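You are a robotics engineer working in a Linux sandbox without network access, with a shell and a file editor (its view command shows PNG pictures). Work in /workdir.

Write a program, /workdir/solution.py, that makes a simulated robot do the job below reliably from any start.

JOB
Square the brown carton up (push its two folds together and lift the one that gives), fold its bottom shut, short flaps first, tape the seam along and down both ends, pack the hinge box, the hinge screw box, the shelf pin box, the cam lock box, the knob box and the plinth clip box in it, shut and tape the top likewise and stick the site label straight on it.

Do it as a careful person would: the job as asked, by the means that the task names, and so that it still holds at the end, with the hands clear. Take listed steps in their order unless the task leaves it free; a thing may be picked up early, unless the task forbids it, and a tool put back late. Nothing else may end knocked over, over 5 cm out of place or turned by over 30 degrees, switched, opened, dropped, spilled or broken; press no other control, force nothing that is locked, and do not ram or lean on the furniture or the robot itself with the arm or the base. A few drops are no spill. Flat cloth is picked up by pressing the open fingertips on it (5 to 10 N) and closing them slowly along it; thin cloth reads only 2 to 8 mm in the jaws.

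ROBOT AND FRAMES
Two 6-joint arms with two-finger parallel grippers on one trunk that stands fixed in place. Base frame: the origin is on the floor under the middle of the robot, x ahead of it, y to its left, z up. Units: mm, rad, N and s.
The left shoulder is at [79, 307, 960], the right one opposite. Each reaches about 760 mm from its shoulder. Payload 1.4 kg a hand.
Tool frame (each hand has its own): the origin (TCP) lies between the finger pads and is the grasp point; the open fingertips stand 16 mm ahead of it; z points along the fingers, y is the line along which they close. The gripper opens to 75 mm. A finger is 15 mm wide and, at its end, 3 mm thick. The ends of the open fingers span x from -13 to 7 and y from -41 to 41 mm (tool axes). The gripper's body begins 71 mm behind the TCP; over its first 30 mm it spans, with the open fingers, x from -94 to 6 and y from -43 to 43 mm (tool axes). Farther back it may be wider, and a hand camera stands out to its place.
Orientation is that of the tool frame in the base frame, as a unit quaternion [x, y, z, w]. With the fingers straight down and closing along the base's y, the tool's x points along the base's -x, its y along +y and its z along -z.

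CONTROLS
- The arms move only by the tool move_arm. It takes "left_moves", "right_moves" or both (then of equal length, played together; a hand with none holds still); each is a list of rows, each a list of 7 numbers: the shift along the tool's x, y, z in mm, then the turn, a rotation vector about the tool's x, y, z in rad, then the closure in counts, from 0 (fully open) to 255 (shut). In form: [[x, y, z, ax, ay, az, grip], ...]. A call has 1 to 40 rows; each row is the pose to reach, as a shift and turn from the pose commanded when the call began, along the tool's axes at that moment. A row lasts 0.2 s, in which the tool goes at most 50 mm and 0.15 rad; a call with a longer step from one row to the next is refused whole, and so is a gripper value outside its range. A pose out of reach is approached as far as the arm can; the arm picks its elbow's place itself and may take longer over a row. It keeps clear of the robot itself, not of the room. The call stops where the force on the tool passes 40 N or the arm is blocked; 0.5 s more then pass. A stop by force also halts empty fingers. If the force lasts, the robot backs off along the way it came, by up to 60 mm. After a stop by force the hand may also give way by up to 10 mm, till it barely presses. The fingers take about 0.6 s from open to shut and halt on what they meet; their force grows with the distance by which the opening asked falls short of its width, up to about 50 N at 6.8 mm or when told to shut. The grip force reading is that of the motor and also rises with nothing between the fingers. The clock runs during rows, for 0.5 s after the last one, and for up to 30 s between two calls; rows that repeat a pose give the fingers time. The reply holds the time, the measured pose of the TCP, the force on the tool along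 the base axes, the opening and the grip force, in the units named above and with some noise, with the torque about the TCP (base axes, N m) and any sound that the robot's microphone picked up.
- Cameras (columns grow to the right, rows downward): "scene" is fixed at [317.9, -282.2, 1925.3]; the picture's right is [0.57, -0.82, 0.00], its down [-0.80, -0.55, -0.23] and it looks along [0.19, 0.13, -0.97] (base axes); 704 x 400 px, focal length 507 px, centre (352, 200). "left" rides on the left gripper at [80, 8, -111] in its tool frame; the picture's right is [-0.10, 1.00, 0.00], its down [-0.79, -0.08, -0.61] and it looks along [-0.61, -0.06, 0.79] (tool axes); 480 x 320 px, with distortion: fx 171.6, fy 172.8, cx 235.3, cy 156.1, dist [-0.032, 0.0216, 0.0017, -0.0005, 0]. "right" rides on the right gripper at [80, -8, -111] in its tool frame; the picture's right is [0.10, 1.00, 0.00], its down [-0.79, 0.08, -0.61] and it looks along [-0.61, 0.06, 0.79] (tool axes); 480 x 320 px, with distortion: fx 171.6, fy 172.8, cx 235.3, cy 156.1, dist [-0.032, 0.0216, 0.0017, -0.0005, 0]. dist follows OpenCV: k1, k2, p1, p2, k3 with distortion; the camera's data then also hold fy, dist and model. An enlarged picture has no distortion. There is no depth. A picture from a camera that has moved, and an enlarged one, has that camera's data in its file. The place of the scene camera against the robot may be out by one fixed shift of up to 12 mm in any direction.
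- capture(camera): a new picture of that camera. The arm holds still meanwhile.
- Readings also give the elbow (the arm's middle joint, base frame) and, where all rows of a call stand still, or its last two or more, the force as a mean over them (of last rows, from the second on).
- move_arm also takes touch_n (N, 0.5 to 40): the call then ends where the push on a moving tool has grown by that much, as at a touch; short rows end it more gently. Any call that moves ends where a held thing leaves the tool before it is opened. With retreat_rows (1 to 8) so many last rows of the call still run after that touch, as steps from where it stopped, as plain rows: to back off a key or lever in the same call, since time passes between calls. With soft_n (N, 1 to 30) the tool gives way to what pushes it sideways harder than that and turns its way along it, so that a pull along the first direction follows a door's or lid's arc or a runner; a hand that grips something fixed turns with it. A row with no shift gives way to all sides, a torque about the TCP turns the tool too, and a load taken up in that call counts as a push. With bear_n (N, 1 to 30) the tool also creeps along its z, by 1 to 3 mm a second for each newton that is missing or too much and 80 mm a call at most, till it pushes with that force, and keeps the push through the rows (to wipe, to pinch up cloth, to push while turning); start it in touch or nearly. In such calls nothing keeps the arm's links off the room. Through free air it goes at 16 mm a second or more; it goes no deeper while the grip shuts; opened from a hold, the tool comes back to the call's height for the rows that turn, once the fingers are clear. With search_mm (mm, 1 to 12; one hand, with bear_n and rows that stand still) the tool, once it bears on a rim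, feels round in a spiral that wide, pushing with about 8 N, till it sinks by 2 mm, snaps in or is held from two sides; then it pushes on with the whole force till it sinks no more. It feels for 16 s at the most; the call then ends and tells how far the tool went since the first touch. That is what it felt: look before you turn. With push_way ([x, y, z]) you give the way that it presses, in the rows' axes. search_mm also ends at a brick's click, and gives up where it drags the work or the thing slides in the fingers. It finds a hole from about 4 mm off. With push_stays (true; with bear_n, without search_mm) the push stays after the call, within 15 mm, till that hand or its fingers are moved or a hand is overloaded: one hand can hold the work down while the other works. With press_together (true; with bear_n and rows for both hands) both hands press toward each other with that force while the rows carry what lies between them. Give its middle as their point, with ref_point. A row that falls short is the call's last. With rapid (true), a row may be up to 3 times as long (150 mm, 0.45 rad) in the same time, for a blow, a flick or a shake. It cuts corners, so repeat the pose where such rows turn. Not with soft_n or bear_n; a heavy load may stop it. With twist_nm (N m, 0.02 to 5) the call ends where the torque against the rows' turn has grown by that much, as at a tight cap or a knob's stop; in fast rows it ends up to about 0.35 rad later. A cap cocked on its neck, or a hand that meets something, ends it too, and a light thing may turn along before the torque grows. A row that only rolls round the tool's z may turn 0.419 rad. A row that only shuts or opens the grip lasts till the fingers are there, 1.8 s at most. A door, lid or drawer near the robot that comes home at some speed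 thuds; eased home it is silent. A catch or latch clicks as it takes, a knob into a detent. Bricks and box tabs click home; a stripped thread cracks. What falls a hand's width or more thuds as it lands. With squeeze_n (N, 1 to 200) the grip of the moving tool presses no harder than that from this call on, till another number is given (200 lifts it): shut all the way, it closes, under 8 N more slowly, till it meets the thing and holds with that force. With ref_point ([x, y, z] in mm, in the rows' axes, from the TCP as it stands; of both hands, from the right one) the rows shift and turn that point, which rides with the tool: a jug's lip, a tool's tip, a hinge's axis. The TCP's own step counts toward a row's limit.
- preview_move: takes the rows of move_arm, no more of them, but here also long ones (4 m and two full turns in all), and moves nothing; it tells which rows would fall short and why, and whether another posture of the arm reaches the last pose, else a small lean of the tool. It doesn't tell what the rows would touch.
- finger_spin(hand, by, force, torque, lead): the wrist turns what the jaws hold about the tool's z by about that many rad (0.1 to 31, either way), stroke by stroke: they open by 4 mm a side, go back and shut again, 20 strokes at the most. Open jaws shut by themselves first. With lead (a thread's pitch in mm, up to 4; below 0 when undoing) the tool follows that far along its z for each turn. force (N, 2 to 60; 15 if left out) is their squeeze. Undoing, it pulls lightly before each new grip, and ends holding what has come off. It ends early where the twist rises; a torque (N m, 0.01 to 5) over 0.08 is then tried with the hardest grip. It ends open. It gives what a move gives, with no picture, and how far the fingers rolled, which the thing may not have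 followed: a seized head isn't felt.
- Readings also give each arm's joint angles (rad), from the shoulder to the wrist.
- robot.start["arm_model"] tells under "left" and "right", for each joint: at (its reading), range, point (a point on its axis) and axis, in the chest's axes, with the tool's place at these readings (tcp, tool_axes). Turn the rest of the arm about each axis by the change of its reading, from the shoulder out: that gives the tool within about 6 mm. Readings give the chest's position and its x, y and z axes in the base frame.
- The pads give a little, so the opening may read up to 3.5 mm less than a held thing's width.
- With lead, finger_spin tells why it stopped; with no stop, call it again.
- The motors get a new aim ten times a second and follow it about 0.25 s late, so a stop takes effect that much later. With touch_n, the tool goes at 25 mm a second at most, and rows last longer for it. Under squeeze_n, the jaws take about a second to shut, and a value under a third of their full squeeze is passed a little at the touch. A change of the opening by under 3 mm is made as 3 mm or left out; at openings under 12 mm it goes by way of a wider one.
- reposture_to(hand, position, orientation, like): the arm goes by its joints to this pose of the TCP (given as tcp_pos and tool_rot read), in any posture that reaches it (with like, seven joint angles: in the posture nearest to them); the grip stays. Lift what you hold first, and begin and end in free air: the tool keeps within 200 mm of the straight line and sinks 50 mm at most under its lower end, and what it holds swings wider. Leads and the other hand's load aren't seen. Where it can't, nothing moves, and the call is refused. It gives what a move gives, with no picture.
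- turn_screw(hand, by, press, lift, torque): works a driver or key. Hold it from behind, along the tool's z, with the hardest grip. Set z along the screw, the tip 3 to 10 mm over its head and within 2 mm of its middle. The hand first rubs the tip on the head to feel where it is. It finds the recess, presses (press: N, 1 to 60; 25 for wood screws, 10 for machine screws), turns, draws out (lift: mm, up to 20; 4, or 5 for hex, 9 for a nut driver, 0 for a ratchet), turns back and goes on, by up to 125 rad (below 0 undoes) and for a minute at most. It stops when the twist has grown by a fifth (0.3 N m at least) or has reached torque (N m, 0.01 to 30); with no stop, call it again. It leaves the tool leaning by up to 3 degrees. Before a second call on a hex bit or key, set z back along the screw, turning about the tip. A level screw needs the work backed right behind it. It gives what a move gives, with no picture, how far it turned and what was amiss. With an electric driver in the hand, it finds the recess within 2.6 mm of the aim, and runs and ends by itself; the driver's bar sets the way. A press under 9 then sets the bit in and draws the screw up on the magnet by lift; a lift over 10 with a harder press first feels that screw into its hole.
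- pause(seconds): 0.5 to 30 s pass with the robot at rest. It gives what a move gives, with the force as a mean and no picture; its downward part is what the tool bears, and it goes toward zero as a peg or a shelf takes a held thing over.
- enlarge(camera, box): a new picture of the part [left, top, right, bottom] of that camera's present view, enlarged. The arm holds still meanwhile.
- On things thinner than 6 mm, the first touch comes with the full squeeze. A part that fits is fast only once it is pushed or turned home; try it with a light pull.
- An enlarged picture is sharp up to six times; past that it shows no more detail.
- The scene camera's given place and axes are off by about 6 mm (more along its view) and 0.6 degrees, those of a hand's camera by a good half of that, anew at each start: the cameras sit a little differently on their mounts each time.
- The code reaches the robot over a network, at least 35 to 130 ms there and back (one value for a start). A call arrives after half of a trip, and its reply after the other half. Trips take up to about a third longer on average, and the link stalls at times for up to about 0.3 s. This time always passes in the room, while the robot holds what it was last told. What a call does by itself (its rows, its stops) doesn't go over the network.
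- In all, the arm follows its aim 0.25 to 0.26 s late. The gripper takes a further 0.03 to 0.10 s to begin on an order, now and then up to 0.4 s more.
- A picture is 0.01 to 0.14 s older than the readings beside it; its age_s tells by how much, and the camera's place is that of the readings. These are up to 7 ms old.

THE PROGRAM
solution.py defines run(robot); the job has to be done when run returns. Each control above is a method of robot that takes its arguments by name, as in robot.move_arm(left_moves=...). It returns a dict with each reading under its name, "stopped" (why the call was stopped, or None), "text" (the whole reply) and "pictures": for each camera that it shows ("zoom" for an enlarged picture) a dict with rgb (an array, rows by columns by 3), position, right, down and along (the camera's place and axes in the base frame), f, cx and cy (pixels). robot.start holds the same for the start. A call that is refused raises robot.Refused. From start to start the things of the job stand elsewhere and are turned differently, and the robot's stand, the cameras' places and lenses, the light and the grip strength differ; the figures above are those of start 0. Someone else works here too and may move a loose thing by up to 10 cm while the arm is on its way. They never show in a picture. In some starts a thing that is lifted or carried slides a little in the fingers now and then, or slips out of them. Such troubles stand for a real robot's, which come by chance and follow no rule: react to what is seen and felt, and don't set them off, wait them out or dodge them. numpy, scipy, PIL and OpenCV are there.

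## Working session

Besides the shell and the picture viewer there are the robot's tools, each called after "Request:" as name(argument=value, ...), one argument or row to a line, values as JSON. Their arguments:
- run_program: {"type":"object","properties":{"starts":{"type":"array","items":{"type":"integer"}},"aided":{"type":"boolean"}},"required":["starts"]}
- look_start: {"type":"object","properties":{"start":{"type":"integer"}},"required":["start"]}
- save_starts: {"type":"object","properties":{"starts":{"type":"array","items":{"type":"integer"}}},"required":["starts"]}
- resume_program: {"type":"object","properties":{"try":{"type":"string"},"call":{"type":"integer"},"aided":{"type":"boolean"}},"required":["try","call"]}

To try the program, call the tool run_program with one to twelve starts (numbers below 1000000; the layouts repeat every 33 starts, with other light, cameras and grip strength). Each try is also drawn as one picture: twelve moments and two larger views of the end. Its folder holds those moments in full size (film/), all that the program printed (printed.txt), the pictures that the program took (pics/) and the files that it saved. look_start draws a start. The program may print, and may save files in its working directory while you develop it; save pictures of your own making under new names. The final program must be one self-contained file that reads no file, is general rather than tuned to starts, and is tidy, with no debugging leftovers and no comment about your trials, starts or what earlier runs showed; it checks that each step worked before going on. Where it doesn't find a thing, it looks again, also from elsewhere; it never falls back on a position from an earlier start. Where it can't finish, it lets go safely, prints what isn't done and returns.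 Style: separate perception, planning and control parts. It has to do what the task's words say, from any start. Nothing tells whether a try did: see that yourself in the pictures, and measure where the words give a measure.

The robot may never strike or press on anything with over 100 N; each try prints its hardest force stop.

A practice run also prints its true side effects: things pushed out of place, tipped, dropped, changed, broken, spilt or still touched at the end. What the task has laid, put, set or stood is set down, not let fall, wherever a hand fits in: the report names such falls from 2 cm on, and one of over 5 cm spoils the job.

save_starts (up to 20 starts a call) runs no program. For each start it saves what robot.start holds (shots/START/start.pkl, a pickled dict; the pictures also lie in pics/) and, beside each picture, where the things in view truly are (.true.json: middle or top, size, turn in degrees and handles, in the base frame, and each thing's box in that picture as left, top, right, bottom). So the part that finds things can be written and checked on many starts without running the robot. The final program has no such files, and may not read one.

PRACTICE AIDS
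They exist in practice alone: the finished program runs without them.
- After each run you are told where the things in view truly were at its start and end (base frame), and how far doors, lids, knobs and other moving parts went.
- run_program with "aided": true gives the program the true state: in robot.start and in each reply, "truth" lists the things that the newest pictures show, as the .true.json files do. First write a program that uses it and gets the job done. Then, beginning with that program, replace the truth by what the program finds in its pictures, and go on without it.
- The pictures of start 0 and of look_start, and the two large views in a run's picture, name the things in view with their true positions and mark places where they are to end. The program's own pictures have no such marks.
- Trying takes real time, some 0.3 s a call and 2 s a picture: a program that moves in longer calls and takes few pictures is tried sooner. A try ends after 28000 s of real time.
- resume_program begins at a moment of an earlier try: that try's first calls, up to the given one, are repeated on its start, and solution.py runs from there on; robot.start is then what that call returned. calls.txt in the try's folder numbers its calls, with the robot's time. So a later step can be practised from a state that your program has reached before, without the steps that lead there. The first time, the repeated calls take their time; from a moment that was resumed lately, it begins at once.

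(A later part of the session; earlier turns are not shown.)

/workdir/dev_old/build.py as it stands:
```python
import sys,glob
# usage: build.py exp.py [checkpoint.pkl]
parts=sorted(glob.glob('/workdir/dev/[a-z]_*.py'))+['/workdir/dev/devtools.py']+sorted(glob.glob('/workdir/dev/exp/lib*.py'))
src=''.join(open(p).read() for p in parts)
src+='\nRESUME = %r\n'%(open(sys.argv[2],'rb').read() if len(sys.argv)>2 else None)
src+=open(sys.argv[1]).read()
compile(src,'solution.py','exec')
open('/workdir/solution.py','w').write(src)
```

```bash
cd /workdir/dev; cat f_calibration.py m_rig.py n_lookout.py
```

```text
# ======================================================================================
# Perception: bringing the cameras and the arms into agreement
# ======================================================================================

class Calibration:
    """Finds the errors of both arms and the scene camera that make all views show the things alike.

    The unknowns, each in units of its expected spread, are the arms' errors, the scene camera's
    drift, the table's height, the things' places, and a little play of its own for every view.
    """

    def __init__(self, arms, views, things, height):
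        self.arms, self.views, self.things = arms, views, things
        self.first_places, self.first_height = [thing.place for thing in things], height
        spreads = {side: Arm.ERROR_SPREAD for side in SIDES}
        spreads.update(scene=np.repeat((0.7 * DEG, 9.0), 3), height=vec(8.0))
        spreads.update({thing: vec(40, 40, 0.1) for thing in things})
        spreads.update({view: np.repeat((0.15 * DEG, 0.5), 3) / (1 if view.camera in SIDES else 30) for view in views})
        ends = np.cumsum([len(spread) for spread in spreads.values()])
        self.slots = {key: slice(end - len(spread), end) for (key, spread), end in zip(spreads.items(), ends)}
        self.spread = np.concatenate(list(spreads.values()))
        self.values = np.zeros(len(self.spread))
        self.evidence = {(view, thing): thing.evidence(view) for view in views for thing in things}
        self.twists, self.drift, self.height = {}, Pose(), height

    def solve(self):
        """Returns, for each hand, the number of its views that agree well with the result."""
        self.apply()
        for half in (75, 20):
            self.improve([self.rough_marks(view, thing, half) for view, thing in self.evidence], 6.0)
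        for reach in (12, 7, 4, 3):
            pairs = [self.fine_marks(view, thing, reach) for view, thing in self.evidence]
            self.improve(pairs, max(1.0, reach / 4))
        close = collections.Counter()
        for pair in pairs:
            close[pair[0]] += np.sum(np.abs(self.equations(*pair)[1]) < 1.5)
        return {side: sum(view.camera == side and count > 60 for view, count in close.items()) for side in SIDES}

    def apply(self):
        self.height = self.first_height + self.values[self.slots["height"]][0]
        for side in SIDES:
            self.arms[side].set_errors(self.values[self.slots[side]])
        for thing, place in zip(self.things, self.first_places):
            x, y, yaw = self.values[self.slots[thing]]
            thing.place = Pose.flat(place.p[0] + x, place.p[1] + y, self.height, place.yaw + yaw)
        for view in self.views:
            if view.camera in SIDES:
                pose, self.twists[view] = self.arms[view.camera].camera(view.read, view.told)
            else:
                drift = self.values[self.slots["scene"]]
                self.drift = Pose(view.told.p + drift[3:], spun(drift[:3])) @ Pose(-view.told.p)
                pose = self.drift @ view.told
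                self.twists[view] = frame_twists(Pose(pose.p))
            play = self.values[self.slots[view]]
            view.pose = pose @ Pose(play[3:], spun(play[:3]))

    def rough_marks(self, view, thing, half):
        """Where a search finds the middle of a thing, as two marks; none if it isn't plain to see."""
        middle, count = np.vstack(thing.solids()).mean(0), 0
        found = thing.place
        if sample(view.hidden, view.project(thing.place @ middle)[None, None], 1.0)[0, 0] < 0.5:
            score, found = search_shape(view, self.evidence[view, thing], thing.solids(), thing.place.p,
                                        (half, half), [thing.place.yaw], thing.grid)[0]
            count = 2 * (score > 0.5)
        normals = np.eye(2)[:count] * view.mm_per_pixel(thing.place @ middle)
        return view, thing, np.tile(middle, (count, 1)), normals, np.tile(view.project(found @ middle), (count, 1))

    def fine_marks(self, view, thing, reach):
        solids = thing.solids()
        marks = Marks(view, self.evidence[view, thing], [thing.place @ solid for solid in solids], reach, thing.spacing)
        strong = marks.strong
        return view, thing, marks.points(np.vstack(solids))[strong], marks.normals[strong], marks.found[strong]

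    def equations(self, view, thing, own_points, normals, found):
        """How the marks' misses change with each unknown, and the misses."""
        points = thing.place @ own_points
        local = view.pose.inv() @ points
        flat = normals * view.f / local[:, 2:]
        ways = np.column_stack([flat, -np.sum(flat * local[:, :2], 1) / local[:, 2]]) @ view.pose.R.T
        wrenches = np.hstack([np.cross(points, ways), ways])
        slopes = np.zeros((len(points), len(self.values)))
        slopes[:, self.slots[view.camera]] = -wrenches @ self.twists[view].T
        slopes[:, self.slots[view]] = -wrenches @ frame_twists(view.pose).T
        slopes[:, self.slots[thing]] = wrenches @ frame_twists(Pose(thing.place.p))[[3, 4, 2]].T
        slopes[:, self.slots["height"]] = ways[:, 2:]
        return slopes * self.spread, np.sum((view.project(points) - found) * normals, 1)

    def improve(self, pairs, tolerance):
        slopes, misses = zip(*(self.equations(*pair) for pair in pairs))
        step, _ = robust_step(np.vstack(slopes), np.concatenate(misses), self.values / self.spread, tolerance)
        self.values = self.values + step * self.spread
        self.apply()


# ======================================================================================
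# Control: the robot's calls in terms of real poses in the base frame
# ======================================================================================

class Hand:
    """What one hand was told and what it reads."""

    def __init__(self, side):
        self.side, self.arm = side, Arm(side)
        self.read = self.told = self.aim = self.gap = None
        self.opening, self.load, self.in_step = OPEN, np.zeros((0, 4)), False

    @property
    def at(self):
        return self.arm.real(self.read)

    def push(self, part=TIP):
        """The force that a part of the hand exerts, judged by how far the soft arm is held off its aim."""
        return self.arm.push(self.read, self.told, part)

    def shape(self):
        """Balls that cover the hand and its load, in the tool frame."""
        return np.vstack([hand_balls(self.gap), self.load])

    def balls(self):
        return arm_balls(self.arm, self.arm.joints(self.read) + self.arm.offsets, self.shape())


class Rig:
    """Turns paths of the hands into the robot's calls."""

    ROW_TIME = 0.2

    def __init__(self, robot):
        self.robot, self.heard = robot, []
        self.hands = {side: Hand(side) for side in SIDES}
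        self.left, self.right = self.hands.values()
        self.note(robot.start)
        for hand in self.hands.values():
            hand.told = hand.aim = hand.read

    def note(self, reply):
        for side, hand in self.hands.items():
            hand.read = Pose(reply[side + "_tcp_pos"], Rotation.from_quat(reply[side + "_tool_rot"]).as_matrix())
            hand.gap = reply[side + "_finger_gap"]
        for sounds in re.findall("heard: (.*)", reply["text"]):
            self.heard += sounds.split(", ")
        return reply

    def move(self, speed=200.0, spin=0.6, settle=0, left=None, right=None, **options):
        """Go through waypoints, each a pose, an opening or a pair of them; False if it was stopped."""
        paths = {hand: self._waypoints(hand, path)
                 for hand, path in ((self.left, left), (self.right, right)) if path is not None}
        rows = self._rows(paths, speed, spin)
        for hand in rows:
            rows[hand] += rows[hand][-1:] * settle
            allowed = min(-0.03, hand.arm.room(hand.aim) - 0.01)
            if any(hand.arm.room(pose) < max(allowed, -0.5) for pose, _ in rows[hand]):
                raise Trouble(f"the {hand.side} hand cannot reach that far")
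        while any(rows.values()):
            count = min(self._rows_in_one_call(hand, rows[hand]) for hand in rows)
            if not self._play({hand: rows[hand][:count] for hand in rows}, options):
                return False
            rows = {hand: rows[hand][count:] for hand in rows}
        return True

    @staticmethod
    def _waypoints(hand, path):
        points = [(hand.aim, hand.opening)]
        for goal in path if isinstance(path, list) else [path]:
            if isinstance(goal, Pose):
                goal = (goal, points[-1][1])
            points.append(goal if isinstance(goal, tuple) else (points[-1][0], goal))
        return points

    def _rows(self, paths, speed, spin):
        """Cut the hands' paths into rows of equal time, keeping the hands in step."""
        count = max(map(len, paths.values()))
        paths = {hand: path + path[-1:] * (count - len(path)) for hand, path in paths.items()}
        times = [0.0]
        for k in range(1, count):
            gaps = np.array([path[k - 1][0].gap(path[k][0]) for path in paths.values()])
            needed = (gaps / (speed, spin)).max() / self.ROW_TIME
            times.append(times[-1] + (needed if needed > 1e-6 else 1.0))
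        rows = {hand: [] for hand in paths}
        for place in np.interp(np.linspace(0, times[-1], math.ceil(times[-1]) + 1)[1:], times, range(count)):
            k = max(1, math.ceil(place - 1e-9))
            for hand, path in paths.items():
                rows[hand].append((path[k - 1][0].toward(path[k][0], place - k + 1), path[k][1]))
        return rows

    @staticmethod
    def _rows_in_one_call(hand, rows):
        for count, (pose, _) in enumerate(rows[:40]):
            if hand.aim.gap(pose)[1] > 2.0:
                return count
        return min(40, len(rows))

    def _play(self, rows, options):
        told = {hand: [hand.arm.reading(pose) for pose, _ in steps] for hand, steps in rows.items()}
        moves = {}
        for hand, steps in rows.items():
            shifts = [hand.told.inv() @ pose for pose in told[hand]]
            moves[hand.side + "_moves"] = [[*shift.p.tolist(), *rotvec(shift.R).tolist(), self._closure(opening)]
                                           for shift, (_, opening) in zip(shifts, steps)]
        try:
            reply = self.note(self.robot.move_arm(**moves, **options))
        except self.robot.Refused as refusal:
            raise Trouble(f"a move was refused: {refusal}") from refusal
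        news = " ".join(line for line in reply["text"].split("\n") if re.search("^stopped in|out of reach", line))
        last_row = re.search(r"row (\d+)", news)
        for hand, steps in rows.items():
            last = min(int(last_row[1]), len(steps)) - 1 if last_row else -1
            (hand.aim, hand.opening), hand.told = steps[last], told[hand][last]
        if not (reply["stopped"] or news):
            return True
        for hand in [self.hands[side] for side in re.findall("(left|right) hand", news)] or rows:
            hand.told, hand.aim, hand.in_step = hand.read, hand.at, False
        return False

    @staticmethod
    def _closure(opening):
        return round(255 * (1 - min(max(opening / OPEN, 0), 1)))

    def travel(self, hand, goal, blocks, opening=None, speed=220.0):
        """Go through free air to a pose, round the blocks and the other arm."""
        opening = hand.opening if opening is None else opening
        shape = hand.shape() if opening == hand.opening else np.vstack([hand.shape(), hand_balls(opening)])
        for margin in (22.0, 35.0):
            way = plan_way(hand.arm, hand.aim, goal, shape, blocks, self.hands[other(hand.side)].balls(), margin)
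            if way is None:
                raise Trouble(f"there is no free way for the {hand.side} hand")
            if self.move(speed, **{hand.side: [(pose, opening) for pose in way]}):
                return self.get_in_step(hand)
        raise Trouble(f"the {hand.side} hand was stopped on its way")

    def get_in_step(self, hand):
        """After a stop the robot's own aim is only roughly known; a move by the joints sets it anew."""
        if not hand.in_step:
            with contextlib.suppress(self.robot.Refused):
                self.note(self.robot.reposture_to(hand=hand.side, position=hand.told.p.tolist(),
                                                  orientation=Rotation.from_matrix(hand.told.R).as_quat().tolist()))
                hand.in_step = True


# ======================================================================================
# Control: looking
# ======================================================================================

class Lookout:
    """Takes the pictures and keeps the world up to date with them."""

    ASIDE = {"left": (75, -15, 115, 65, 0, 0), "right": (-100, -15, 115, 65, 0, 0)}
    SURVEY_POSTURES = {
        "left": ((-5, 10, 100, 10, -45, 105), (-60, 0, 145, 15, 50, 100), (-10, -10, 90, 75, 0, 15),
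                 (-30, 10, 70, 80, -20, -15), (-35, -10, 100, 55, -20, -55), (-50, 10, 105, 15, 5, -100),
                 (-15, 10, 130, -15, -50, -95), (20, 0, 120, 80, -50, -105)),
        "right": ((-70, 10, 115, 55, 60, 95), (-25, -10, 145, 65, 65, 85), (-5, 10, 135, -30, 70, 100),
                  (55, -10, 130, 20, -15, 65), (15, 10, 100, 45, 0, -10), (75, -5, 145, 75, -65, -55),
                  (55, 10, 90, 70, -20, -105), (-5, -5, 125, -15, 60, -85))}
    ANY_YAW, SLIGHT_YAW = np.arange(0, 180, 15) * DEG, np.arange(-48, 49, 8) * DEG

    def __init__(self, rig, world):
        self.rig, self.world, self.drift, self.whites = rig, world, Pose(), {}
        self.wide = {camera: View(picture, camera) for camera, picture in rig.robot.start["pictures"].items()}
        self.seats = {side: hand.read.inv() @ self.wide[side].told for side, hand in rig.hands.items()}

    def whole(self, camera):
        """The camera's whole view as it is placed now, without a new picture."""
        wide = self.wide[camera]
        wide.pose = self.rig.hands[camera].at @ self.seats[camera] if camera in SIDES else self.drift @ wide.told
        return wide

    def view(self, camera, points=None):
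        """A new picture of the part of a camera's view that holds these points."""
        wide, hand = self.whole(camera), self.rig.hands.get(camera)
        box = (0, 0, *wide.size) if points is None else wide.box_round(points)
        reply = self.rig.robot.enlarge(camera=camera, box=[int(value) for value in box])
        view = View(reply["pictures"]["zoom"], camera, hand and hand.read)
        view.pose = hand.arm.camera(hand.read, view.told)[0] if hand else self.drift @ view.told
        view.white = self.whites.get(camera, view.white)
        for each in self.rig.hands.values():
            parts = arm_parts(each.arm, each.arm.joints(each.read) + each.arm.offsets, each.at, each.gap)
            view.hide(parts[:3] if each is hand else parts + [placed(each.at, each.load)])
        return view

    def region(self, centre, half, height):
        return cuboid((-half[0], -half[1], 0), (*half, height)) + centre

    def step_aside(self, hand):
        self.rig.travel(hand, hand.arm.chain(vec(*self.ASIDE[hand.side]) * DEG)[1], self.world.blocks())

    def searches(self):
        """For each thing, the middle and half size of the part of the table to search, and its yaws."""
        world, z = self.world, self.world.height
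        searches = {box: (vec(480, 140, z), (290, 300), self.ANY_YAW) for box in world.boxes}
        searches[world.carton] = (vec(460, -280, z), (200, 220), self.SLIGHT_YAW)
        searches[world.gun] = (vec(500, -610, z), (220, 200), self.SLIGHT_YAW)
        searches[world.label] = (vec(620, 60, z), (180, 220), self.SLIGHT_YAW)
        searches[world.card] = (vec(700, -220, z), (250, 250), self.SLIGHT_YAW / 2)
        return searches

    def survey(self):
        """Look at the table from above and from both hands, calibrate, and locate everything."""
        rig, world = self.rig, self.world
        for hand in (rig.right, rig.left):
            self.step_aside(hand)
        self.whites["scene"] = table_colour([self.view("scene")], world.height)
        overviews = [self.view("scene", self.region((x, y, world.height), half, 60))
                     for x, y, half in ((480, 140, (270, 270)), (480, -400, (280, 370)), (740, -220, (260, 400)))]
        close = {side: self.tour(hand) for side, hand in rig.hands.items()}
        views = overviews + close["left"] + close["right"]
        landmarks = [thing for thing in (world.carton, *world.boxes[1:]) if self.discover(thing, views)]
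        calibration = Calibration({side: hand.arm for side, hand in rig.hands.items()}, views, landmarks, world.height)
        if min(calibration.solve().values()) < 5:
            raise Trouble("the cameras do not agree on what lies on the table")
        self.drift, world.height = calibration.drift, calibration.height
        for hand in rig.hands.values():
            hand.aim = hand.arm.real(hand.told)
        for thing in self.searches():
            if thing not in landmarks and not self.discover(thing, views) and thing is not world.card:
                raise Trouble(f"the {thing.name} is nowhere to be seen")
        world.edge = table_edge(views, world.height, min(thing.corners()[:, 0].min() for thing in world.things()))
        world.surveyed = True

    def tour(self, hand):
        """Pictures of the table from a hand in a round of postures."""
        views = []
        for posture in self.SURVEY_POSTURES[hand.side]:
            self.rig.travel(hand, hand.arm.chain(vec(*posture) * DEG)[1], self.world.blocks())
            self.rig.note(self.rig.robot.pause(seconds=0.5))
            views.append(self.view(hand.side))
        self.step_aside(hand)
        self.whites[hand.side] = table_colour(views, self.world.height)
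        for view in views:
            view.white = self.whites[hand.side]
        return views

    def discover(self, thing, views):
        """Search the views one by one, the one that shows most of the thing's part of the table first."""
        centre, half, yaws = self.searches()[thing]
        area = plane_grid(Pose(centre), half, 30)

        def worth(view):
            seen = 1 - sample(view.hidden, view.project(area), 1.0).mean()
            return seen + (view.camera == "scene") * 0.4 - 0.1 * view.mm_per_pixel(centre)

        return any(thing.locate([view], centre, half, yaws) for view in sorted(views, key=worth, reverse=True)[:8])
```

```bash
cd /workdir/dev; cat devtools.py exp/k2.py build.py dry.py off.py show.sh; cat ../montage.py
```

```text
# ---------------- development aids (not part of the final program) ----------------
import pickle, json, time, sys, io, zlib
np.set_printoptions(precision=1, suppress=True, linewidth=170)
_LOG = []; DRY = False; STRICT = False; _G = globals()
def log(*a):
    _LOG.append(' '.join(f'{x:.2f}' if isinstance(x, float) else str(x) for x in a))
    with open('log.txt', 'w') as f: f.write('\n'.join(_LOG) + '\n')
def I(v): return ','.join(str(int(round(x))) for x in v)

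class Spy:
    def __init__(self, robot, n0=0):
        self._r = robot; self.n = n0; self.Refused = robot.Refused; self.start = robot.start
        self.truth = {t['name']: t for t in robot.start.get('truth', [])}; self.fresh = list(self.truth); self.clock = 0
    def __getattr__(self, name):
        f = getattr(self._r, name)
        def call(**k):
            r = f(**k); self.n += 1
            self.clock = r.get('clock', self.clock)
            if r.get('truth'):
                self.truth.update({t['name']: t for t in r['truth']}); self.fresh = [t['name'] for t in r['truth']]
            extra = [l for l in r['text'].split('\n') if not l.startswith(('clock', 'left_', 'right_', 'chest', 'taken', 'left joints', 'right joints', 'stops so far'))]
            if extra and name not in ('enlarge',): log('   !!', self.n, ' | '.join(extra).replace('; the commanded pose is now the measured one','').replace(', approached as far as the arm can',''))
            if r.get('stopped') and STRICT: raise RuntimeError(r['stopped'])
            return r
        return call

class _P(pickle.Pickler):
    def persistent_id(self, o):
        if isinstance(o, type) and _G.get(o.__name__) is o and o.__name__ != 'Rotation': return o.__name__
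        if isinstance(o, Spy): return 'ROBOT'
def dumps(o):
    b = io.BytesIO(); _P(b).dump(o); return zlib.compress(b.getvalue(), 3)
def loads(b, robot=None):
    class U(pickle.Unpickler):
        def persistent_load(self, k): return robot if k == 'ROBOT' else _G[k]
    return U(io.BytesIO(zlib.decompress(b))).load()

def checkpoint(job, name):
    job.rig.note(job.rig.robot.pause(seconds=0.5))
    for v in job.eyes.wide.values(): v.rgb = None
    with open(f'cp_{name}.pkl', 'wb') as f: f.write(dumps((job.rig.robot.n, job)))
    log('== checkpoint', name, 'call', job.rig.robot.n, f't{job.rig.robot.clock:.0f}')

def begin(robot):
    spy = Spy(robot)
    if not RESUME: job = Job(spy)
    else: spy.n, job = loads(RESUME, spy)
    _G['JOB'] = job
    return job

def st(tag, sides=SIDES):
    rig = JOB.rig
    log(f'[{rig.robot.n}] {tag}', *[f'| {s[0]} tip {I(h.at @ TIP)} lag {I(h.at.p - h.aim.p)} push {I(h.push())} g{h.gap:.1f}' for s, h in rig.hands.items() if s in sides])

def zoom(centre, radius, camera='scene'):
    v = JOB.eyes.whole(camera); c = np.array(centre, float)
    return JOB.eyes.view(camera, [c + v.pose.R[:, 1] * radius, c - v.pose.R[:, 1] * radius])

def carton_truth():
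    r = JOB.rig.robot; T = r.truth; out = []
    for n in sorted(r.fresh):
        t = T[n]
        if n == 'brown carton': out.append(f"carton {I(t['centre'])} yaw {t['yaw']} tilt {t['tilt']}")
        elif 'carton' in n and 'now' in t and (abs(t['now']) > 1.5): out.append(''.join(w[0] for w in n.split()[2:]) + f" {t['now']:.0f}")
    if out: log('    truth:', ', '.join(out))
class Job:
    def __init__(s,robot): s.rig=Rig(robot); s.world=World(); s.eyes=Lookout(s.rig,s.world)
def run(robot):
    job=begin(robot); V=[]; view=Lookout.view
    def spy(s,*a): V.append(view(s,*a)); return V[-1]
    Lookout.view=spy
    def stop(*a): raise Trouble('x')
    Lookout.discover=stop
    try: job.eyes.survey()
    except Trouble as e: log(e)
    open('views.pkl','wb').write(dumps((job,V,job.rig.robot.truth)))
import sys,glob
# usage: build.py exp.py [checkpoint.pkl]   |  build.py final
parts=sorted(glob.glob('/workdir/dev/[a-z]_*.py'))
src=''.join(open(p).read() for p in parts)
if sys.argv[1]=='final':
    src=''.join(l for l in src.splitlines(True) if not l.rstrip().endswith('# dev'))
else:
    src+=open('/workdir/dev/devtools.py').read()+'\nRESUME = %r\n'%(open(sys.argv[2],'rb').read() if len(sys.argv)>2 else None)+open(sys.argv[1]).read()
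compile(src,'solution.py','exec')
open('/workdir/solution.py','w').write(src)
# dry.py: run /workdir/solution.py against an ideal robot (no physics)
import pickle,sys,os,numpy as np
os.chdir('/tmp'); G={}; exec(compile(open('/workdir/solution.py').read(),'/workdir/solution.py','exec'),G)
Pose,Rotation,SIDES=G['Pose'],G['Rotation'],G['SIDES']
class Fake:
    class Refused(Exception): pass
    def __init__(s):
        s.start=pickle.load(open(f'/workdir/shots/{sys.argv[1] if len(sys.argv)>1 else 7}/start.pkl','rb')); s.pics=s.start['pictures']; s.clock=0
        s.P={h:Pose(s.start[h+'_tcp_pos'],Rotation.from_quat(s.start[h+'_tool_rot']).as_matrix()) for h in SIDES}; s.g={h:0 for h in SIDES}
        if G['RESUME']:
            H=G['loads'](G['RESUME'])[1].rig.hands; s.P={h:H[h].told for h in SIDES}; s.g={h:255-H[h].opening*3.4 for h in SIDES}
        s.start.update(s.r())
    def r(s):
        d=dict(stopped=None,text='clock',clock=s.clock)
        for h in SIDES: d.update({h+'_tcp_pos':s.P[h].p,h+'_tool_rot':Rotation.from_matrix(s.P[h].R).as_quat(),h+'_contact_force':[0,0,0],h+'_moment':[0,0,0],h+'_finger_gap':75*(1-s.g[h]/255)})
        return d
    def move_arm(s,**k):
        for h in SIDES:
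            if h+'_moves' in k:
                P=[Pose()]+[Pose(r[:3],G['spun'](r[3:6])) for r in k[h+'_moves']]; g=np.max([a.gap(b) for a,b in zip(P,P[1:])],0); assert g[0]<50 and g[1]<.15,g
                r=k[h+'_moves'][-1]; s.P[h]=s.P[h]@P[-1]; s.g[h]=r[6]; n=len(k[h+'_moves'])
        s.clock+=n*.2+.6; return s.r()
    def reposture_to(s,hand,position,orientation): s.P[hand]=Pose(position,Rotation.from_quat(orientation).as_matrix()); return s.r()
    def pause(s,seconds): return s.r()
    def capture(s,camera): return dict(pictures=s.pics,text='clock')
    def enlarge(s,camera,box): return dict(pictures={'zoom':s.pics[camera]},text='clock')
G['DRY']=True
G['log']=lambda *a: print(*[f'{x:.2f}' if isinstance(x,float) else x for x in a]) if str(a[0]).strip().startswith(('??','plan')) else None
f=Fake(); G['run'](f); print('dry ok',round(f.clock),'s')
# offline helpers
import glob,json,pickle,os,sys,time
for _p in sorted(glob.glob('/workdir/dev/[a-z]_*.py')): exec(compile(open(_p).read(),_p,'exec'))
np.set_printoptions(precision=1, suppress=True, linewidth=170)
def I(v): return ','.join(str(int(round(x))) for x in v)
def load(path):
    j=json.load(open(path[:-4]+'.json')); j['rgb']=cv2.imread(path)[...,::-1]
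    return View(j)
def rect(v,frame,ur,vr,res,grid=10):
    """picture of the frame's xy plane: x to the right, y down"""
    us=np.arange(ur[0],ur[1],res);vs=np.arange(vr[0],vr[1],res)
    U,V=np.meshgrid(us,vs); px=v.project(frame@np.stack([U,V,U*0],-1)).astype('f4')
    im=cv2.remap(v.rgb[...,::-1].copy(),px[...,0],px[...,1],cv2.INTER_CUBIC)
    if grid:
      for u in range(int(math.ceil(ur[0]/grid))*grid,int(ur[1]),grid):
        for w in range(int(math.ceil(vr[0]/grid))*grid,int(vr[1]),grid):
            c=(int(round((u-ur[0])/res)),int(round((w-vr[0])/res)))
            big=u%(5*grid)==0 and w%(5*grid)==0
            cv2.circle(im,c,2 if big else 1,(0,0,255) if big else (255,80,0),-1)
            if big: cv2.putText(im,f'{u},{w}',(c[0]+2,c[1]-3),0,0.35,(0,200,0),1)
    return im
def stack(ims,cols):
    h=max(i.shape[0] for i in ims); w=max(i.shape[1] for i in ims)
    M=np.zeros((-(-len(ims)//cols)*h,cols*w,3),np.uint8)
    for k,i in enumerate(ims): M[k//cols*h:k//cols*h+i.shape[0],k%cols*w:k%cols*w+i.shape[1]]=i
    return M
def truth(s):
    T={}
    for c in ('left','right','scene'): T.update({t['name']:t for t in json.load(open(f'/workdir/shots/{s}/pics/000_{c}.true.json'))['things']})
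    return T
def flat_truth(s):
    T=truth(s)
    if 'brown carton' in T: t=T['brown carton']; return Pose.flat(*t['centre'][:2],740,(t['yaw']+90)*DEG)
    for n,off in (('back wall',170),('left wall',-35)):
        if 'brown carton '+n in T:
            t=T['brown carton '+n]; a=t['axis']; return Pose.flat(*t['centre'][:2],740,math.atan2(-a[1],-a[0])).stepped((0,off,0))
    t=T['brown carton inside']; return Pose.flat(*t['top'][:2],740,(t['yaw']+90)*DEG).stepped((45,0,0))
#!/bin/bash
# show.sh [cols] [scale] [pattern]
cd /workdir; R=$(ls -d runs/* | tail -1); echo $R; cat $R/log.txt; tail -5 $R/printed.txt; python3 montage.py /tmp/m.png ${1:-4} ${2:-0.65} $R/pics/${3:-*_zoom}.png
import sys,cv2,numpy as np
def mont(files,cols,out,scale=1.0,labels=True):
    ims=[cv2.imread(f) for f in files]
    ims=[cv2.resize(i,None,fx=scale,fy=scale,interpolation=cv2.INTER_AREA if scale<1 else cv2.INTER_CUBIC) for i in ims]
    h=max(i.shape[0] for i in ims); w=max(i.shape[1] for i in ims)
    rows=(len(ims)+cols-1)//cols
    M=np.zeros((rows*h,cols*w,3),np.uint8)
    for k,i in enumerate(ims):
        i=i.copy()
        if labels: cv2.putText(i,files[k][-28:],(3,12),cv2.FONT_HERSHEY_SIMPLEX,0.4,(0,255,255),1)
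        M[k//cols*h:k//cols*h+i.shape[0],k%cols*w:k%cols*w+i.shape[1]]=i
    cv2.imwrite(out,M)
if __name__=='__main__':
    mont(sys.argv[4:],int(sys.argv[2]),sys.argv[1],float(sys.argv[3]))
```

```bash
cd /workdir/dev; python3 build.py exp/k2.py && echo built
```

```text
built
```

Request:
run_program(
  starts=[0,4,6,7,9,11,18],
  aided=true,
)

```text
start 0: the program ran to its end; ended at 89 s after 62 calls; force stops 0; side effects: none; picture: runs/051_start0/film.png
truly, at the start (base frame, mm): hinge box middle [407.0, 112.0, 758.0], turned -112.0 degrees; brown carton inside top [500.0, -270.0, 828.0], turned -90.0 degrees; hinge screw box middle [386.0, -28.0, 756.0], turned 164.0 degrees; shelf pin box middle [461.0, -96.0, 754.0], turned -159.0 degrees; cam lock box middle [628.0, 78.0, 757.0], turned -86.0 degrees; knob box middle [531.0, 67.0, 759.0], turned -2.0 degrees; plinth clip box middle [542.0, -88.0, 757.0], turned -89.0 degrees; site label middle [665.0, -25.0, 815.0], turned -90.0 degrees; brown carton left bottom flap middle [455.0, -235.0, 749.0], turned to 0.0 degrees (shut 90.0, open 0.0); brown carton front bottom flap middle [451.0, -270.0, 742.0], turned to 0.0 degrees (shut 90.0, open 0.0); brown carton left wall middle [545.0, -235.0, 749.0], turned to 2.0 degrees (shut 90.0, open 0.0); brown carton back bottom flap middle [451.0, -440.0, 752.0], turned to 0.0 degrees (shut 90.0, open 0.0); brown carton back wall middle [545.0, -440.0, 752.0], turned to 178.0 degrees (shut 90.0, open 0.0); brown carton left top flap middle [635.0, -235.0, 749.0], turned to 0.0 degrees (shut 90.0, open 0.0); brown carton front top flap middle [639.0, -270.0, 742.0], turned to 0.0 degrees (shut 90.0, open 0.0)
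truly, at the end (base frame, mm): hinge box middle [407.0, 112.0, 758.0], turned -112.0 degrees; brown carton inside top [500.0, -270.0, 828.0], turned -90.0 degrees; hinge screw box middle [386.0, -28.0, 756.0], turned 164.0 degrees; shelf pin box middle [461.0, -96.0, 754.0], turned -159.0 degrees; cam lock box middle [628.0, 78.0, 757.0], turned -86.0 degrees; knob box middle [531.0, 67.0, 759.0], turned -2.0 degrees; plinth clip box middle [542.0, -88.0, 757.0], turned -89.0 degrees; site label middle [665.0, -25.0, 815.0], turned -90.0 degrees
truly, parts that move: brown carton left bottom flap turns from 90 (shut) to 0 (open) degrees: 0 at the start, 0 to 0 on the way, 0 at the end; brown carton front bottom flap turns from 90 (shut) to 0 (open) degrees: 0 at the start, 0 to 0 on the way, 0 at the end; brown carton left wall turns from 90 (shut) to 0 (open) degrees: 2 at the start, 2 to 2 on the way, 2 at the end; brown carton back bottom flap turns from 90 (shut) to 0 (open) degrees: 0 at the start, 0 to 0 on the way, 0 at the end; brown carton back wall turns from 90 (shut) to 0 (open) degrees: 178 at the start, 178 to 178 on the way, 178 at the end; brown carton left top flap turns from 90 (shut) to 0 (open) degrees: 0 at the start, 0 to 0 on the way, 0 at the end; brown carton front top flap turns from 90 (shut) to 0 (open) degrees: 0 at the start, 0 to 0 on the way, 0 at the end; brown carton back top flap turns from 90 (shut) to 0 (open) degrees: 0 at the start, 0 to 0 on the way, 0 at the end

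start 4: the program ran to its end; ended at 90 s after 62 calls; force stops 0; side effects: none; picture: runs/051_start4/film.png
truly, at the start (base frame, mm): brown carton middle [477.0, -218.0, 742.0], turned -90.0 degrees; hinge box middle [575.0, 232.0, 758.0], turned 59.0 degrees; brown carton inside top [432.0, -218.0, 828.0], turned -90.0 degrees; hinge screw box middle [467.0, 20.0, 756.0], turned 159.0 degrees; shelf pin box middle [348.0, 40.0, 754.0], turned 98.0 degrees; cam lock box middle [464.0, 226.0, 757.0], turned 9.0 degrees; knob box middle [354.0, 206.0, 759.0], turned 80.0 degrees; plinth clip box middle [454.0, 121.0, 757.0], turned -38.0 degrees; site label middle [616.0, 72.0, 815.0], turned -103.0 degrees; brown carton left bottom flap middle [387.0, -183.0, 749.0], turned to 0.0 degrees (shut 90.0, open 0.0); brown carton front bottom flap middle [383.0, -218.0, 742.0], turned to 0.0 degrees (shut 90.0, open 0.0); brown carton left wall middle [477.0, -183.0, 749.0], turned to 2.0 degrees (shut 90.0, open 0.0); brown carton back bottom flap middle [383.0, -388.0, 752.0], turned to 0.0 degrees (shut 90.0, open 0.0); brown carton back wall middle [477.0, -388.0, 752.0], turned to 178.0 degrees (shut 90.0, open 0.0); brown carton left top flap middle [567.0, -183.0, 749.0], turned to 0.0 degrees (shut 90.0, open 0.0); brown carton front top flap middle [570.0, -218.0, 742.0], turned to 0.0 degrees (shut 90.0, open 0.0)
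truly, at the end (base frame, mm): brown carton middle [477.0, -218.0, 742.0], turned -90.0 degrees; hinge box middle [575.0, 232.0, 758.0], turned 59.0 degrees; brown carton inside top [432.0, -218.0, 828.0], turned -90.0 degrees; hinge screw box middle [467.0, 20.0, 756.0], turned 159.0 degrees; shelf pin box middle [348.0, 40.0, 754.0], turned 98.0 degrees; cam lock box middle [464.0, 226.0, 757.0], turned 9.0 degrees; knob box middle [354.0, 206.0, 759.0], turned 80.0 degrees; plinth clip box middle [454.0, 121.0, 757.0], turned -38.0 degrees; site label middle [616.0, 72.0, 815.0], turned -103.0 degrees; brown carton back bottom flap middle [383.0, -388.0, 752.0], turned to 0.0 degrees (shut 90.0, open 0.0)
truly, parts that move: brown carton left bottom flap turns from 90 (shut) to 0 (open) degrees: 0 at the start, 0 to 0 on the way, 0 at the end; brown carton front bottom flap turns from 90 (shut) to 0 (open) degrees: 0 at the start, 0 to 0 on the way, 0 at the end; brown carton left wall turns from 90 (shut) to 0 (open) degrees: 2 at the start, 2 to 2 on the way, 2 at the end; brown carton back bottom flap turns from 90 (shut) to 0 (open) degrees: 0 at the start, 0 to 0 on the way, 0 at the end; brown carton back wall turns from 90 (shut) to 0 (open) degrees: 178 at the start, 178 to 178 on the way, 178 at the end; brown carton left top flap turns from 90 (shut) to 0 (open) degrees: 0 at the start, 0 to 0 on the way, 0 at the end; brown carton front top flap turns from 90 (shut) to 0 (open) degrees: 0 at the start, 0 to 0 on the way, 0 at the end; brown carton back top flap turns from 90 (shut) to 0 (open) degrees: 0 at the start, 0 to 0 on the way, 0 at the end

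start 6: the program ran to its end; ended at 90 s after 62 calls; force stops 0; side effects: none; picture: runs/051_start6/film.png
truly, at the start (base frame, mm): brown carton middle [459.0, -214.0, 742.0], turned -100.0 degrees; hinge box middle [340.0, 280.0, 758.0], turned -74.0 degrees; brown carton inside top [415.0, -207.0, 828.0], turned -100.0 degrees; hinge screw box middle [466.0, 149.0, 756.0], turned -168.0 degrees; shelf pin box middle [394.0, 94.0, 754.0], turned 2.0 degrees; cam lock box middle [480.0, 8.0, 757.0], turned 107.0 degrees; knob box middle [643.0, 168.0, 759.0], turned 159.0 degrees; plinth clip box middle [318.0, 106.0, 757.0], turned 102.0 degrees; site label middle [610.0, 3.0, 815.0], turned -55.0 degrees; brown carton left bottom flap middle [376.0, -164.0, 749.0], turned to 0.0 degrees (shut 90.0, open 0.0); brown carton front bottom flap middle [366.0, -198.0, 742.0], turned to 0.0 degrees (shut 90.0, open 0.0); brown carton left wall middle [465.0, -180.0, 749.0], turned to 2.0 degrees (shut 90.0, open 0.0); brown carton back bottom flap middle [338.0, -366.0, 752.0], turned to 0.0 degrees (shut 90.0, open 0.0); brown carton left top flap middle [553.0, -195.0, 749.0], turned to 0.0 degrees (shut 90.0, open 0.0); brown carton front top flap middle [551.0, -230.0, 742.0], turned to 0.0 degrees (shut 90.0, open 0.0); brown carton back wall middle [430.0, -382.0, 752.0], turned to 178.0 degrees (shut 90.0, open 0.0)
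truly, at the end (base frame, mm): brown carton middle [459.0, -214.0, 742.0], turned -100.0 degrees; hinge box middle [340.0, 280.0, 758.0], turned -74.0 degrees; brown carton inside top [415.0, -207.0, 828.0], turned -100.0 degrees; hinge screw box middle [466.0, 149.0, 756.0], turned -168.0 degrees; shelf pin box middle [394.0, 94.0, 754.0], turned 2.0 degrees; cam lock box middle [480.0, 8.0, 757.0], turned 107.0 degrees; knob box middle [643.0, 168.0, 759.0], turned 159.0 degrees; plinth clip box middle [318.0, 106.0, 757.0], turned 102.0 degrees; site label middle [610.0, 3.0, 815.0], turned -55.0 degrees; brown carton back bottom flap middle [338.0, -366.0, 752.0], turned to 0.0 degrees (shut 90.0, open 0.0)
truly, parts that move: brown carton left bottom flap turns from 90 (shut) to 0 (open) degrees: 0 at the start, 0 to 0 on the way, 0 at the end; brown carton front bottom flap turns from 90 (shut) to 0 (open) degrees: 0 at the start, 0 to 0 on the way, 0 at the end; brown carton left wall turns from 90 (shut) to 0 (open) degrees: 2 at the start, 2 to 2 on the way, 2 at the end; brown carton back bottom flap turns from 90 (shut) to 0 (open) degrees: 0 at the start, 0 to 0 on the way, 0 at the end; brown carton left top flap turns from 90 (shut) to 0 (open) degrees: 0 at the start, 0 to 0 on the way, 0 at the end; brown carton front top flap turns from 90 (shut) to 0 (open) degrees: 0 at the start, 0 to 0 on the way, 0 at the end; brown carton back wall turns from 90 (shut) to 0 (open) degrees: 178 at the start, 178 to 178 on the way, 178 at the end; brown carton back top flap turns from 90 (shut) to 0 (open) degrees: 0 at the start, 0 to 0 on the way, 0 at the end

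start 7: the program ran to its end; ended at 93 s after 62 calls; force stops 0; side effects: none; picture: runs/051_start7/film.png
truly, at the start (base frame, mm): brown carton middle [411.0, -120.0, 742.0], turned -90.0 degrees; hinge box middle [405.0, 319.0, 758.0], turned -64.0 degrees; brown carton inside top [366.0, -120.0, 828.0], turned -90.0 degrees; hinge screw box middle [342.0, 158.0, 756.0], turned 165.0 degrees; shelf pin box middle [289.0, 64.0, 754.0], turned 177.0 degrees; cam lock box middle [524.0, 317.0, 757.0], turned -144.0 degrees; knob box middle [295.0, 280.0, 759.0], turned 122.0 degrees; plinth clip box middle [437.0, 108.0, 757.0], turned -72.0 degrees; site label middle [580.0, 127.0, 815.0], turned -111.0 degrees; brown carton left bottom flap middle [321.0, -84.0, 749.0], turned to 0.0 degrees (shut 90.0, open 0.0); brown carton front bottom flap middle [317.0, -119.0, 742.0], turned to 0.0 degrees (shut 90.0, open 0.0); brown carton left wall middle [411.0, -85.0, 749.0], turned to 2.0 degrees (shut 90.0, open 0.0); brown carton back bottom flap middle [316.0, -289.0, 752.0], turned to 0.0 degrees (shut 90.0, open 0.0); brown carton left top flap middle [501.0, -86.0, 749.0], turned to 0.0 degrees (shut 90.0, open 0.0); brown carton front top flap middle [505.0, -121.0, 742.0], turned to 0.0 degrees (shut 90.0, open 0.0); brown carton back wall middle [410.0, -290.0, 752.0], turned to 178.0 degrees (shut 90.0, open 0.0)
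truly, at the end (base frame, mm): brown carton middle [411.0, -120.0, 742.0], turned -90.0 degrees; hinge box middle [405.0, 319.0, 758.0], turned -64.0 degrees; brown carton inside top [366.0, -120.0, 828.0], turned -90.0 degrees; hinge screw box middle [342.0, 158.0, 756.0], turned 165.0 degrees; shelf pin box middle [289.0, 64.0, 754.0], turned 177.0 degrees; cam lock box middle [524.0, 317.0, 757.0], turned -144.0 degrees; knob box middle [295.0, 280.0, 759.0], turned 122.0 degrees; plinth clip box middle [437.0, 108.0, 757.0], turned -72.0 degrees; site label middle [580.0, 127.0, 815.0], turned -111.0 degrees; brown carton back bottom flap middle [316.0, -289.0, 752.0], turned to 0.0 degrees (shut 90.0, open 0.0)
truly, parts that move: brown carton left bottom flap turns from 90 (shut) to 0 (open) degrees: 0 at the start, 0 to 0 on the way, 0 at the end; brown carton front bottom flap turns from 90 (shut) to 0 (open) degrees: 0 at the start, 0 to 0 on the way, 0 at the end; brown carton left wall turns from 90 (shut) to 0 (open) degrees: 2 at the start, 2 to 2 on the way, 2 at the end; brown carton back bottom flap turns from 90 (shut) to 0 (open) degrees: 0 at the start, 0 to 0 on the way, 0 at the end; brown carton left top flap turns from 90 (shut) to 0 (open) degrees: 0 at the start, 0 to 0 on the way, 0 at the end; brown carton front top flap turns from 90 (shut) to 0 (open) degrees: 0 at the start, 0 to 0 on the way, 0 at the end; brown carton back wall turns from 90 (shut) to 0 (open) degrees: 178 at the start, 178 to 178 on the way, 178 at the end; brown carton back top flap turns from 90 (shut) to 0 (open) degrees: 0 at the start, 0 to 0 on the way, 0 at the end

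start 9: the program ran to its end; ended at 94 s after 62 calls; force stops 0; side effects: none; picture: runs/051_start9/film.png
truly, at the start (base frame, mm): brown carton middle [442.0, -228.0, 742.0], turned -89.0 degrees; hinge box middle [271.0, 116.0, 758.0], turned -73.0 degrees; brown carton inside top [397.0, -228.0, 828.0], turned -89.0 degrees; hinge screw box middle [285.0, -12.0, 756.0], turned -115.0 degrees; shelf pin box middle [494.0, 142.0, 754.0], turned -174.0 degrees; cam lock box middle [344.0, 218.0, 757.0], turned 39.0 degrees; knob box middle [385.0, 34.0, 759.0], turned -104.0 degrees; plinth clip box middle [427.0, -55.0, 757.0], turned 93.0 degrees; site label middle [541.0, 4.0, 815.0], turned -92.0 degrees; brown carton front bottom flap middle [348.0, -229.0, 742.0], turned to 0.0 degrees (shut 90.0, open 0.0); brown carton left bottom flap middle [351.0, -194.0, 749.0], turned to 0.0 degrees (shut 90.0, open 0.0); brown carton left wall middle [441.0, -192.0, 749.0], turned to 2.0 degrees (shut 90.0, open 0.0); brown carton back bottom flap middle [351.0, -399.0, 752.0], turned to 0.0 degrees (shut 90.0, open 0.0); brown carton right bottom flap middle [355.0, -434.0, 745.0], turned to -0.0 degrees (shut 90.0, open 0.0); brown carton back wall middle [445.0, -397.0, 752.0], turned to 178.0 degrees (shut 90.0, open 0.0); brown carton left top flap middle [531.0, -191.0, 749.0], turned to 0.0 degrees (shut 90.0, open 0.0)
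truly, at the end (base frame, mm): brown carton middle [442.0, -228.0, 742.0], turned -89.0 degrees; hinge box middle [271.0, 116.0, 758.0], turned -73.0 degrees; brown carton inside top [397.0, -228.0, 828.0], turned -89.0 degrees; hinge screw box middle [285.0, -12.0, 756.0], turned -115.0 degrees; shelf pin box middle [494.0, 142.0, 754.0], turned -174.0 degrees; cam lock box middle [344.0, 218.0, 757.0], turned 39.0 degrees; knob box middle [385.0, 34.0, 759.0], turned -104.0 degrees; plinth clip box middle [427.0, -55.0, 757.0], turned 93.0 degrees; site label middle [541.0, 4.0, 815.0], turned -92.0 degrees; brown carton right bottom flap middle [355.0, -434.0, 745.0], turned to -0.0 degrees (shut 90.0, open 0.0); brown carton back bottom flap middle [351.0, -399.0, 752.0], turned to 0.0 degrees (shut 90.0, open 0.0)
truly, parts that move: brown carton front bottom flap turns from 90 (shut) to 0 (open) degrees: 0 at the start, 0 to 0 on the way, 0 at the end; brown carton left bottom flap turns from 90 (shut) to 0 (open) degrees: 0 at the start, 0 to 0 on the way, 0 at the end; brown carton left wall turns from 90 (shut) to 0 (open) degrees: 2 at the start, 2 to 2 on the way, 2 at the end; brown carton back bottom flap turns from 90 (shut) to 0 (open) degrees: 0 at the start, 0 to 0 on the way, 0 at the end; brown carton right bottom flap turns from 90 (shut) to 0 (open) degrees: -0 at the start, -0 to -0 on the way, -0 at the end; brown carton back wall turns from 90 (shut) to 0 (open) degrees: 178 at the start, 178 to 178 on the way, 178 at the end; brown carton left top flap turns from 90 (shut) to 0 (open) degrees: 0 at the start, 0 to 0 on the way, 0 at the end; brown carton front top flap turns from 90 (shut) to 0 (open) degrees: 0 at the start, 0 to 0 on the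 way, 0 at the end

start 11: the program ran to its end; ended at 94 s after 62 calls; force stops 0; side effects: none; picture: runs/051_start11/film.png
truly, at the start (base frame, mm): brown carton middle [468.0, -124.0, 742.0], turned -77.0 degrees; hinge box middle [343.0, 317.0, 758.0], turned -158.0 degrees; brown carton inside top [424.0, -133.0, 828.0], turned -77.0 degrees; hinge screw box middle [368.0, 219.0, 756.0], turned -72.0 degrees; shelf pin box middle [297.0, 101.0, 754.0], turned -90.0 degrees; cam lock box middle [467.0, 202.0, 757.0], turned -28.0 degrees; knob box middle [518.0, 332.0, 759.0], turned 1.0 degrees; plinth clip box middle [416.0, 58.0, 757.0], turned 125.0 degrees; site label middle [562.0, 189.0, 815.0], turned -89.0 degrees; brown carton left bottom flap middle [372.0, -109.0, 749.0], turned to 0.0 degrees (shut 90.0, open 0.0); brown carton front bottom flap middle [376.0, -144.0, 742.0], turned to 0.0 degrees (shut 90.0, open 0.0); brown carton left wall middle [460.0, -89.0, 749.0], turned to 2.0 degrees (shut 90.0, open 0.0); brown carton back bottom flap middle [414.0, -310.0, 752.0], turned to 0.0 degrees (shut 90.0, open 0.0); brown carton left top flap middle [548.0, -70.0, 749.0], turned to 0.0 degrees (shut 90.0, open 0.0); brown carton back wall middle [505.0, -289.0, 752.0], turned to 178.0 degrees (shut 90.0, open 0.0); brown carton front top flap middle [559.0, -103.0, 742.0], turned to 0.0 degrees (shut 90.0, open 0.0)
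truly, at the end (base frame, mm): brown carton middle [468.0, -124.0, 742.0], turned -77.0 degrees; hinge box middle [343.0, 317.0, 758.0], turned -158.0 degrees; brown carton inside top [424.0, -133.0, 828.0], turned -77.0 degrees; hinge screw box middle [368.0, 219.0, 756.0], turned -72.0 degrees; shelf pin box middle [297.0, 101.0, 754.0], turned -90.0 degrees; cam lock box middle [467.0, 202.0, 757.0], turned -28.0 degrees; knob box middle [518.0, 332.0, 759.0], turned 1.0 degrees; plinth clip box middle [416.0, 58.0, 757.0], turned 125.0 degrees; site label middle [562.0, 189.0, 815.0], turned -89.0 degrees
truly, parts that move: brown carton left bottom flap turns from 90 (shut) to 0 (open) degrees: 0 at the start, 0 to 0 on the way, 0 at the end; brown carton front bottom flap turns from 90 (shut) to 0 (open) degrees: 0 at the start, 0 to 0 on the way, 0 at the end; brown carton left wall turns from 90 (shut) to 0 (open) degrees: 2 at the start, 2 to 2 on the way, 2 at the end; brown carton back bottom flap turns from 90 (shut) to 0 (open) degrees: 0 at the start, 0 to 0 on the way, 0 at the end; brown carton left top flap turns from 90 (shut) to 0 (open) degrees: 0 at the start, 0 to 0 on the way, 0 at the end; brown carton back wall turns from 90 (shut) to 0 (open) degrees: 178 at the start, 178 to 178 on the way, 178 at the end; brown carton front top flap turns from 90 (shut) to 0 (open) degrees: 0 at the start, 0 to 0 on the way, 0 at the end; brown carton back top flap turns from 90 (shut) to 0 (open) degrees: 0 at the start, 0 to 0 on the way, 0 at the end

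start 18: the program ran to its end; ended at 92 s after 62 calls; force stops 0; side effects: none; picture: runs/051_start18/film.png
truly, at the start (base frame, mm): brown carton middle [341.0, -184.0, 742.0], turned -97.0 degrees; hinge box middle [475.0, 243.0, 758.0], turned 13.0 degrees; brown carton inside top [297.0, -179.0, 828.0], turned -97.0 degrees; hinge screw box middle [308.0, 283.0, 756.0], turned -134.0 degrees; shelf pin box middle [281.0, 28.0, 754.0], turned -76.0 degrees; cam lock box middle [323.0, 178.0, 757.0], turned -85.0 degrees; knob box middle [421.0, 137.0, 759.0], turned -129.0 degrees; plinth clip box middle [428.0, -1.0, 757.0], turned 60.0 degrees; site label middle [550.0, 93.0, 815.0], turned -85.0 degrees; brown carton left wall middle [346.0, -149.0, 749.0], turned to 2.0 degrees (shut 90.0, open 0.0); brown carton front top flap middle [435.0, -196.0, 742.0], turned to 0.0 degrees (shut 90.0, open 0.0); brown carton left top flap middle [435.0, -161.0, 749.0], turned to 0.0 degrees (shut 90.0, open 0.0); brown carton back wall middle [320.0, -353.0, 752.0], turned to 178.0 degrees (shut 90.0, open 0.0); brown carton back top flap middle [413.0, -365.0, 752.0], turned to 0.0 degrees (shut 90.0, open 0.0); brown carton front bottom flap middle [248.0, -172.0, 742.0], turned to 0.0 degrees (shut 90.0, open 0.0); brown carton left bottom flap middle [257.0, -138.0, 749.0], turned to 0.0 degrees (shut 90.0, open 0.0)
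truly, at the end (base frame, mm): brown carton middle [341.0, -184.0, 742.0], turned -97.0 degrees; hinge box middle [475.0, 243.0, 758.0], turned 13.0 degrees; brown carton inside top [297.0, -179.0, 828.0], turned -97.0 degrees; hinge screw box middle [308.0, 283.0, 756.0], turned -134.0 degrees; shelf pin box middle [281.0, 28.0, 754.0], turned -76.0 degrees; cam lock box middle [323.0, 178.0, 757.0], turned -85.0 degrees; knob box middle [421.0, 137.0, 759.0], turned -129.0 degrees; plinth clip box middle [428.0, -1.0, 757.0], turned 60.0 degrees; site label middle [550.0, 93.0, 815.0], turned -85.0 degrees; brown carton back bottom flap middle [227.0, -341.0, 752.0], turned to 0.0 degrees (shut 90.0, open 0.0); brown carton back wall middle [320.0, -353.0, 752.0], turned to 178.0 degrees (shut 90.0, open 0.0)
truly, parts that move: brown carton left wall turns from 90 (shut) to 0 (open) degrees: 2 at the start, 2 to 2 on the way, 2 at the end; brown carton front top flap turns from 90 (shut) to 0 (open) degrees: 0 at the start, 0 to 0 on the way, 0 at the end; brown carton left top flap turns from 90 (shut) to 0 (open) degrees: 0 at the start, 0 to 0 on the way, 0 at the end; brown carton back wall turns from 90 (shut) to 0 (open) degrees: 178 at the start, 178 to 178 on the way, 178 at the end; brown carton back top flap turns from 90 (shut) to 0 (open) degrees: 0 at the start, 0 to 0 on the way, 0 at the end; brown carton front bottom flap turns from 90 (shut) to 0 (open) degrees: 0 at the start, 0 to 0 on the way, 0 at the end; brown carton left bottom flap turns from 90 (shut) to 0 (open) degrees: 0 at the start, 0 to 0 on the way, 0 at the end; brown carton back bottom flap turns from 90 (shut) to 0 (open) degrees: 0 at the start, 0 to 0 on the way, 0 at the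 end
```

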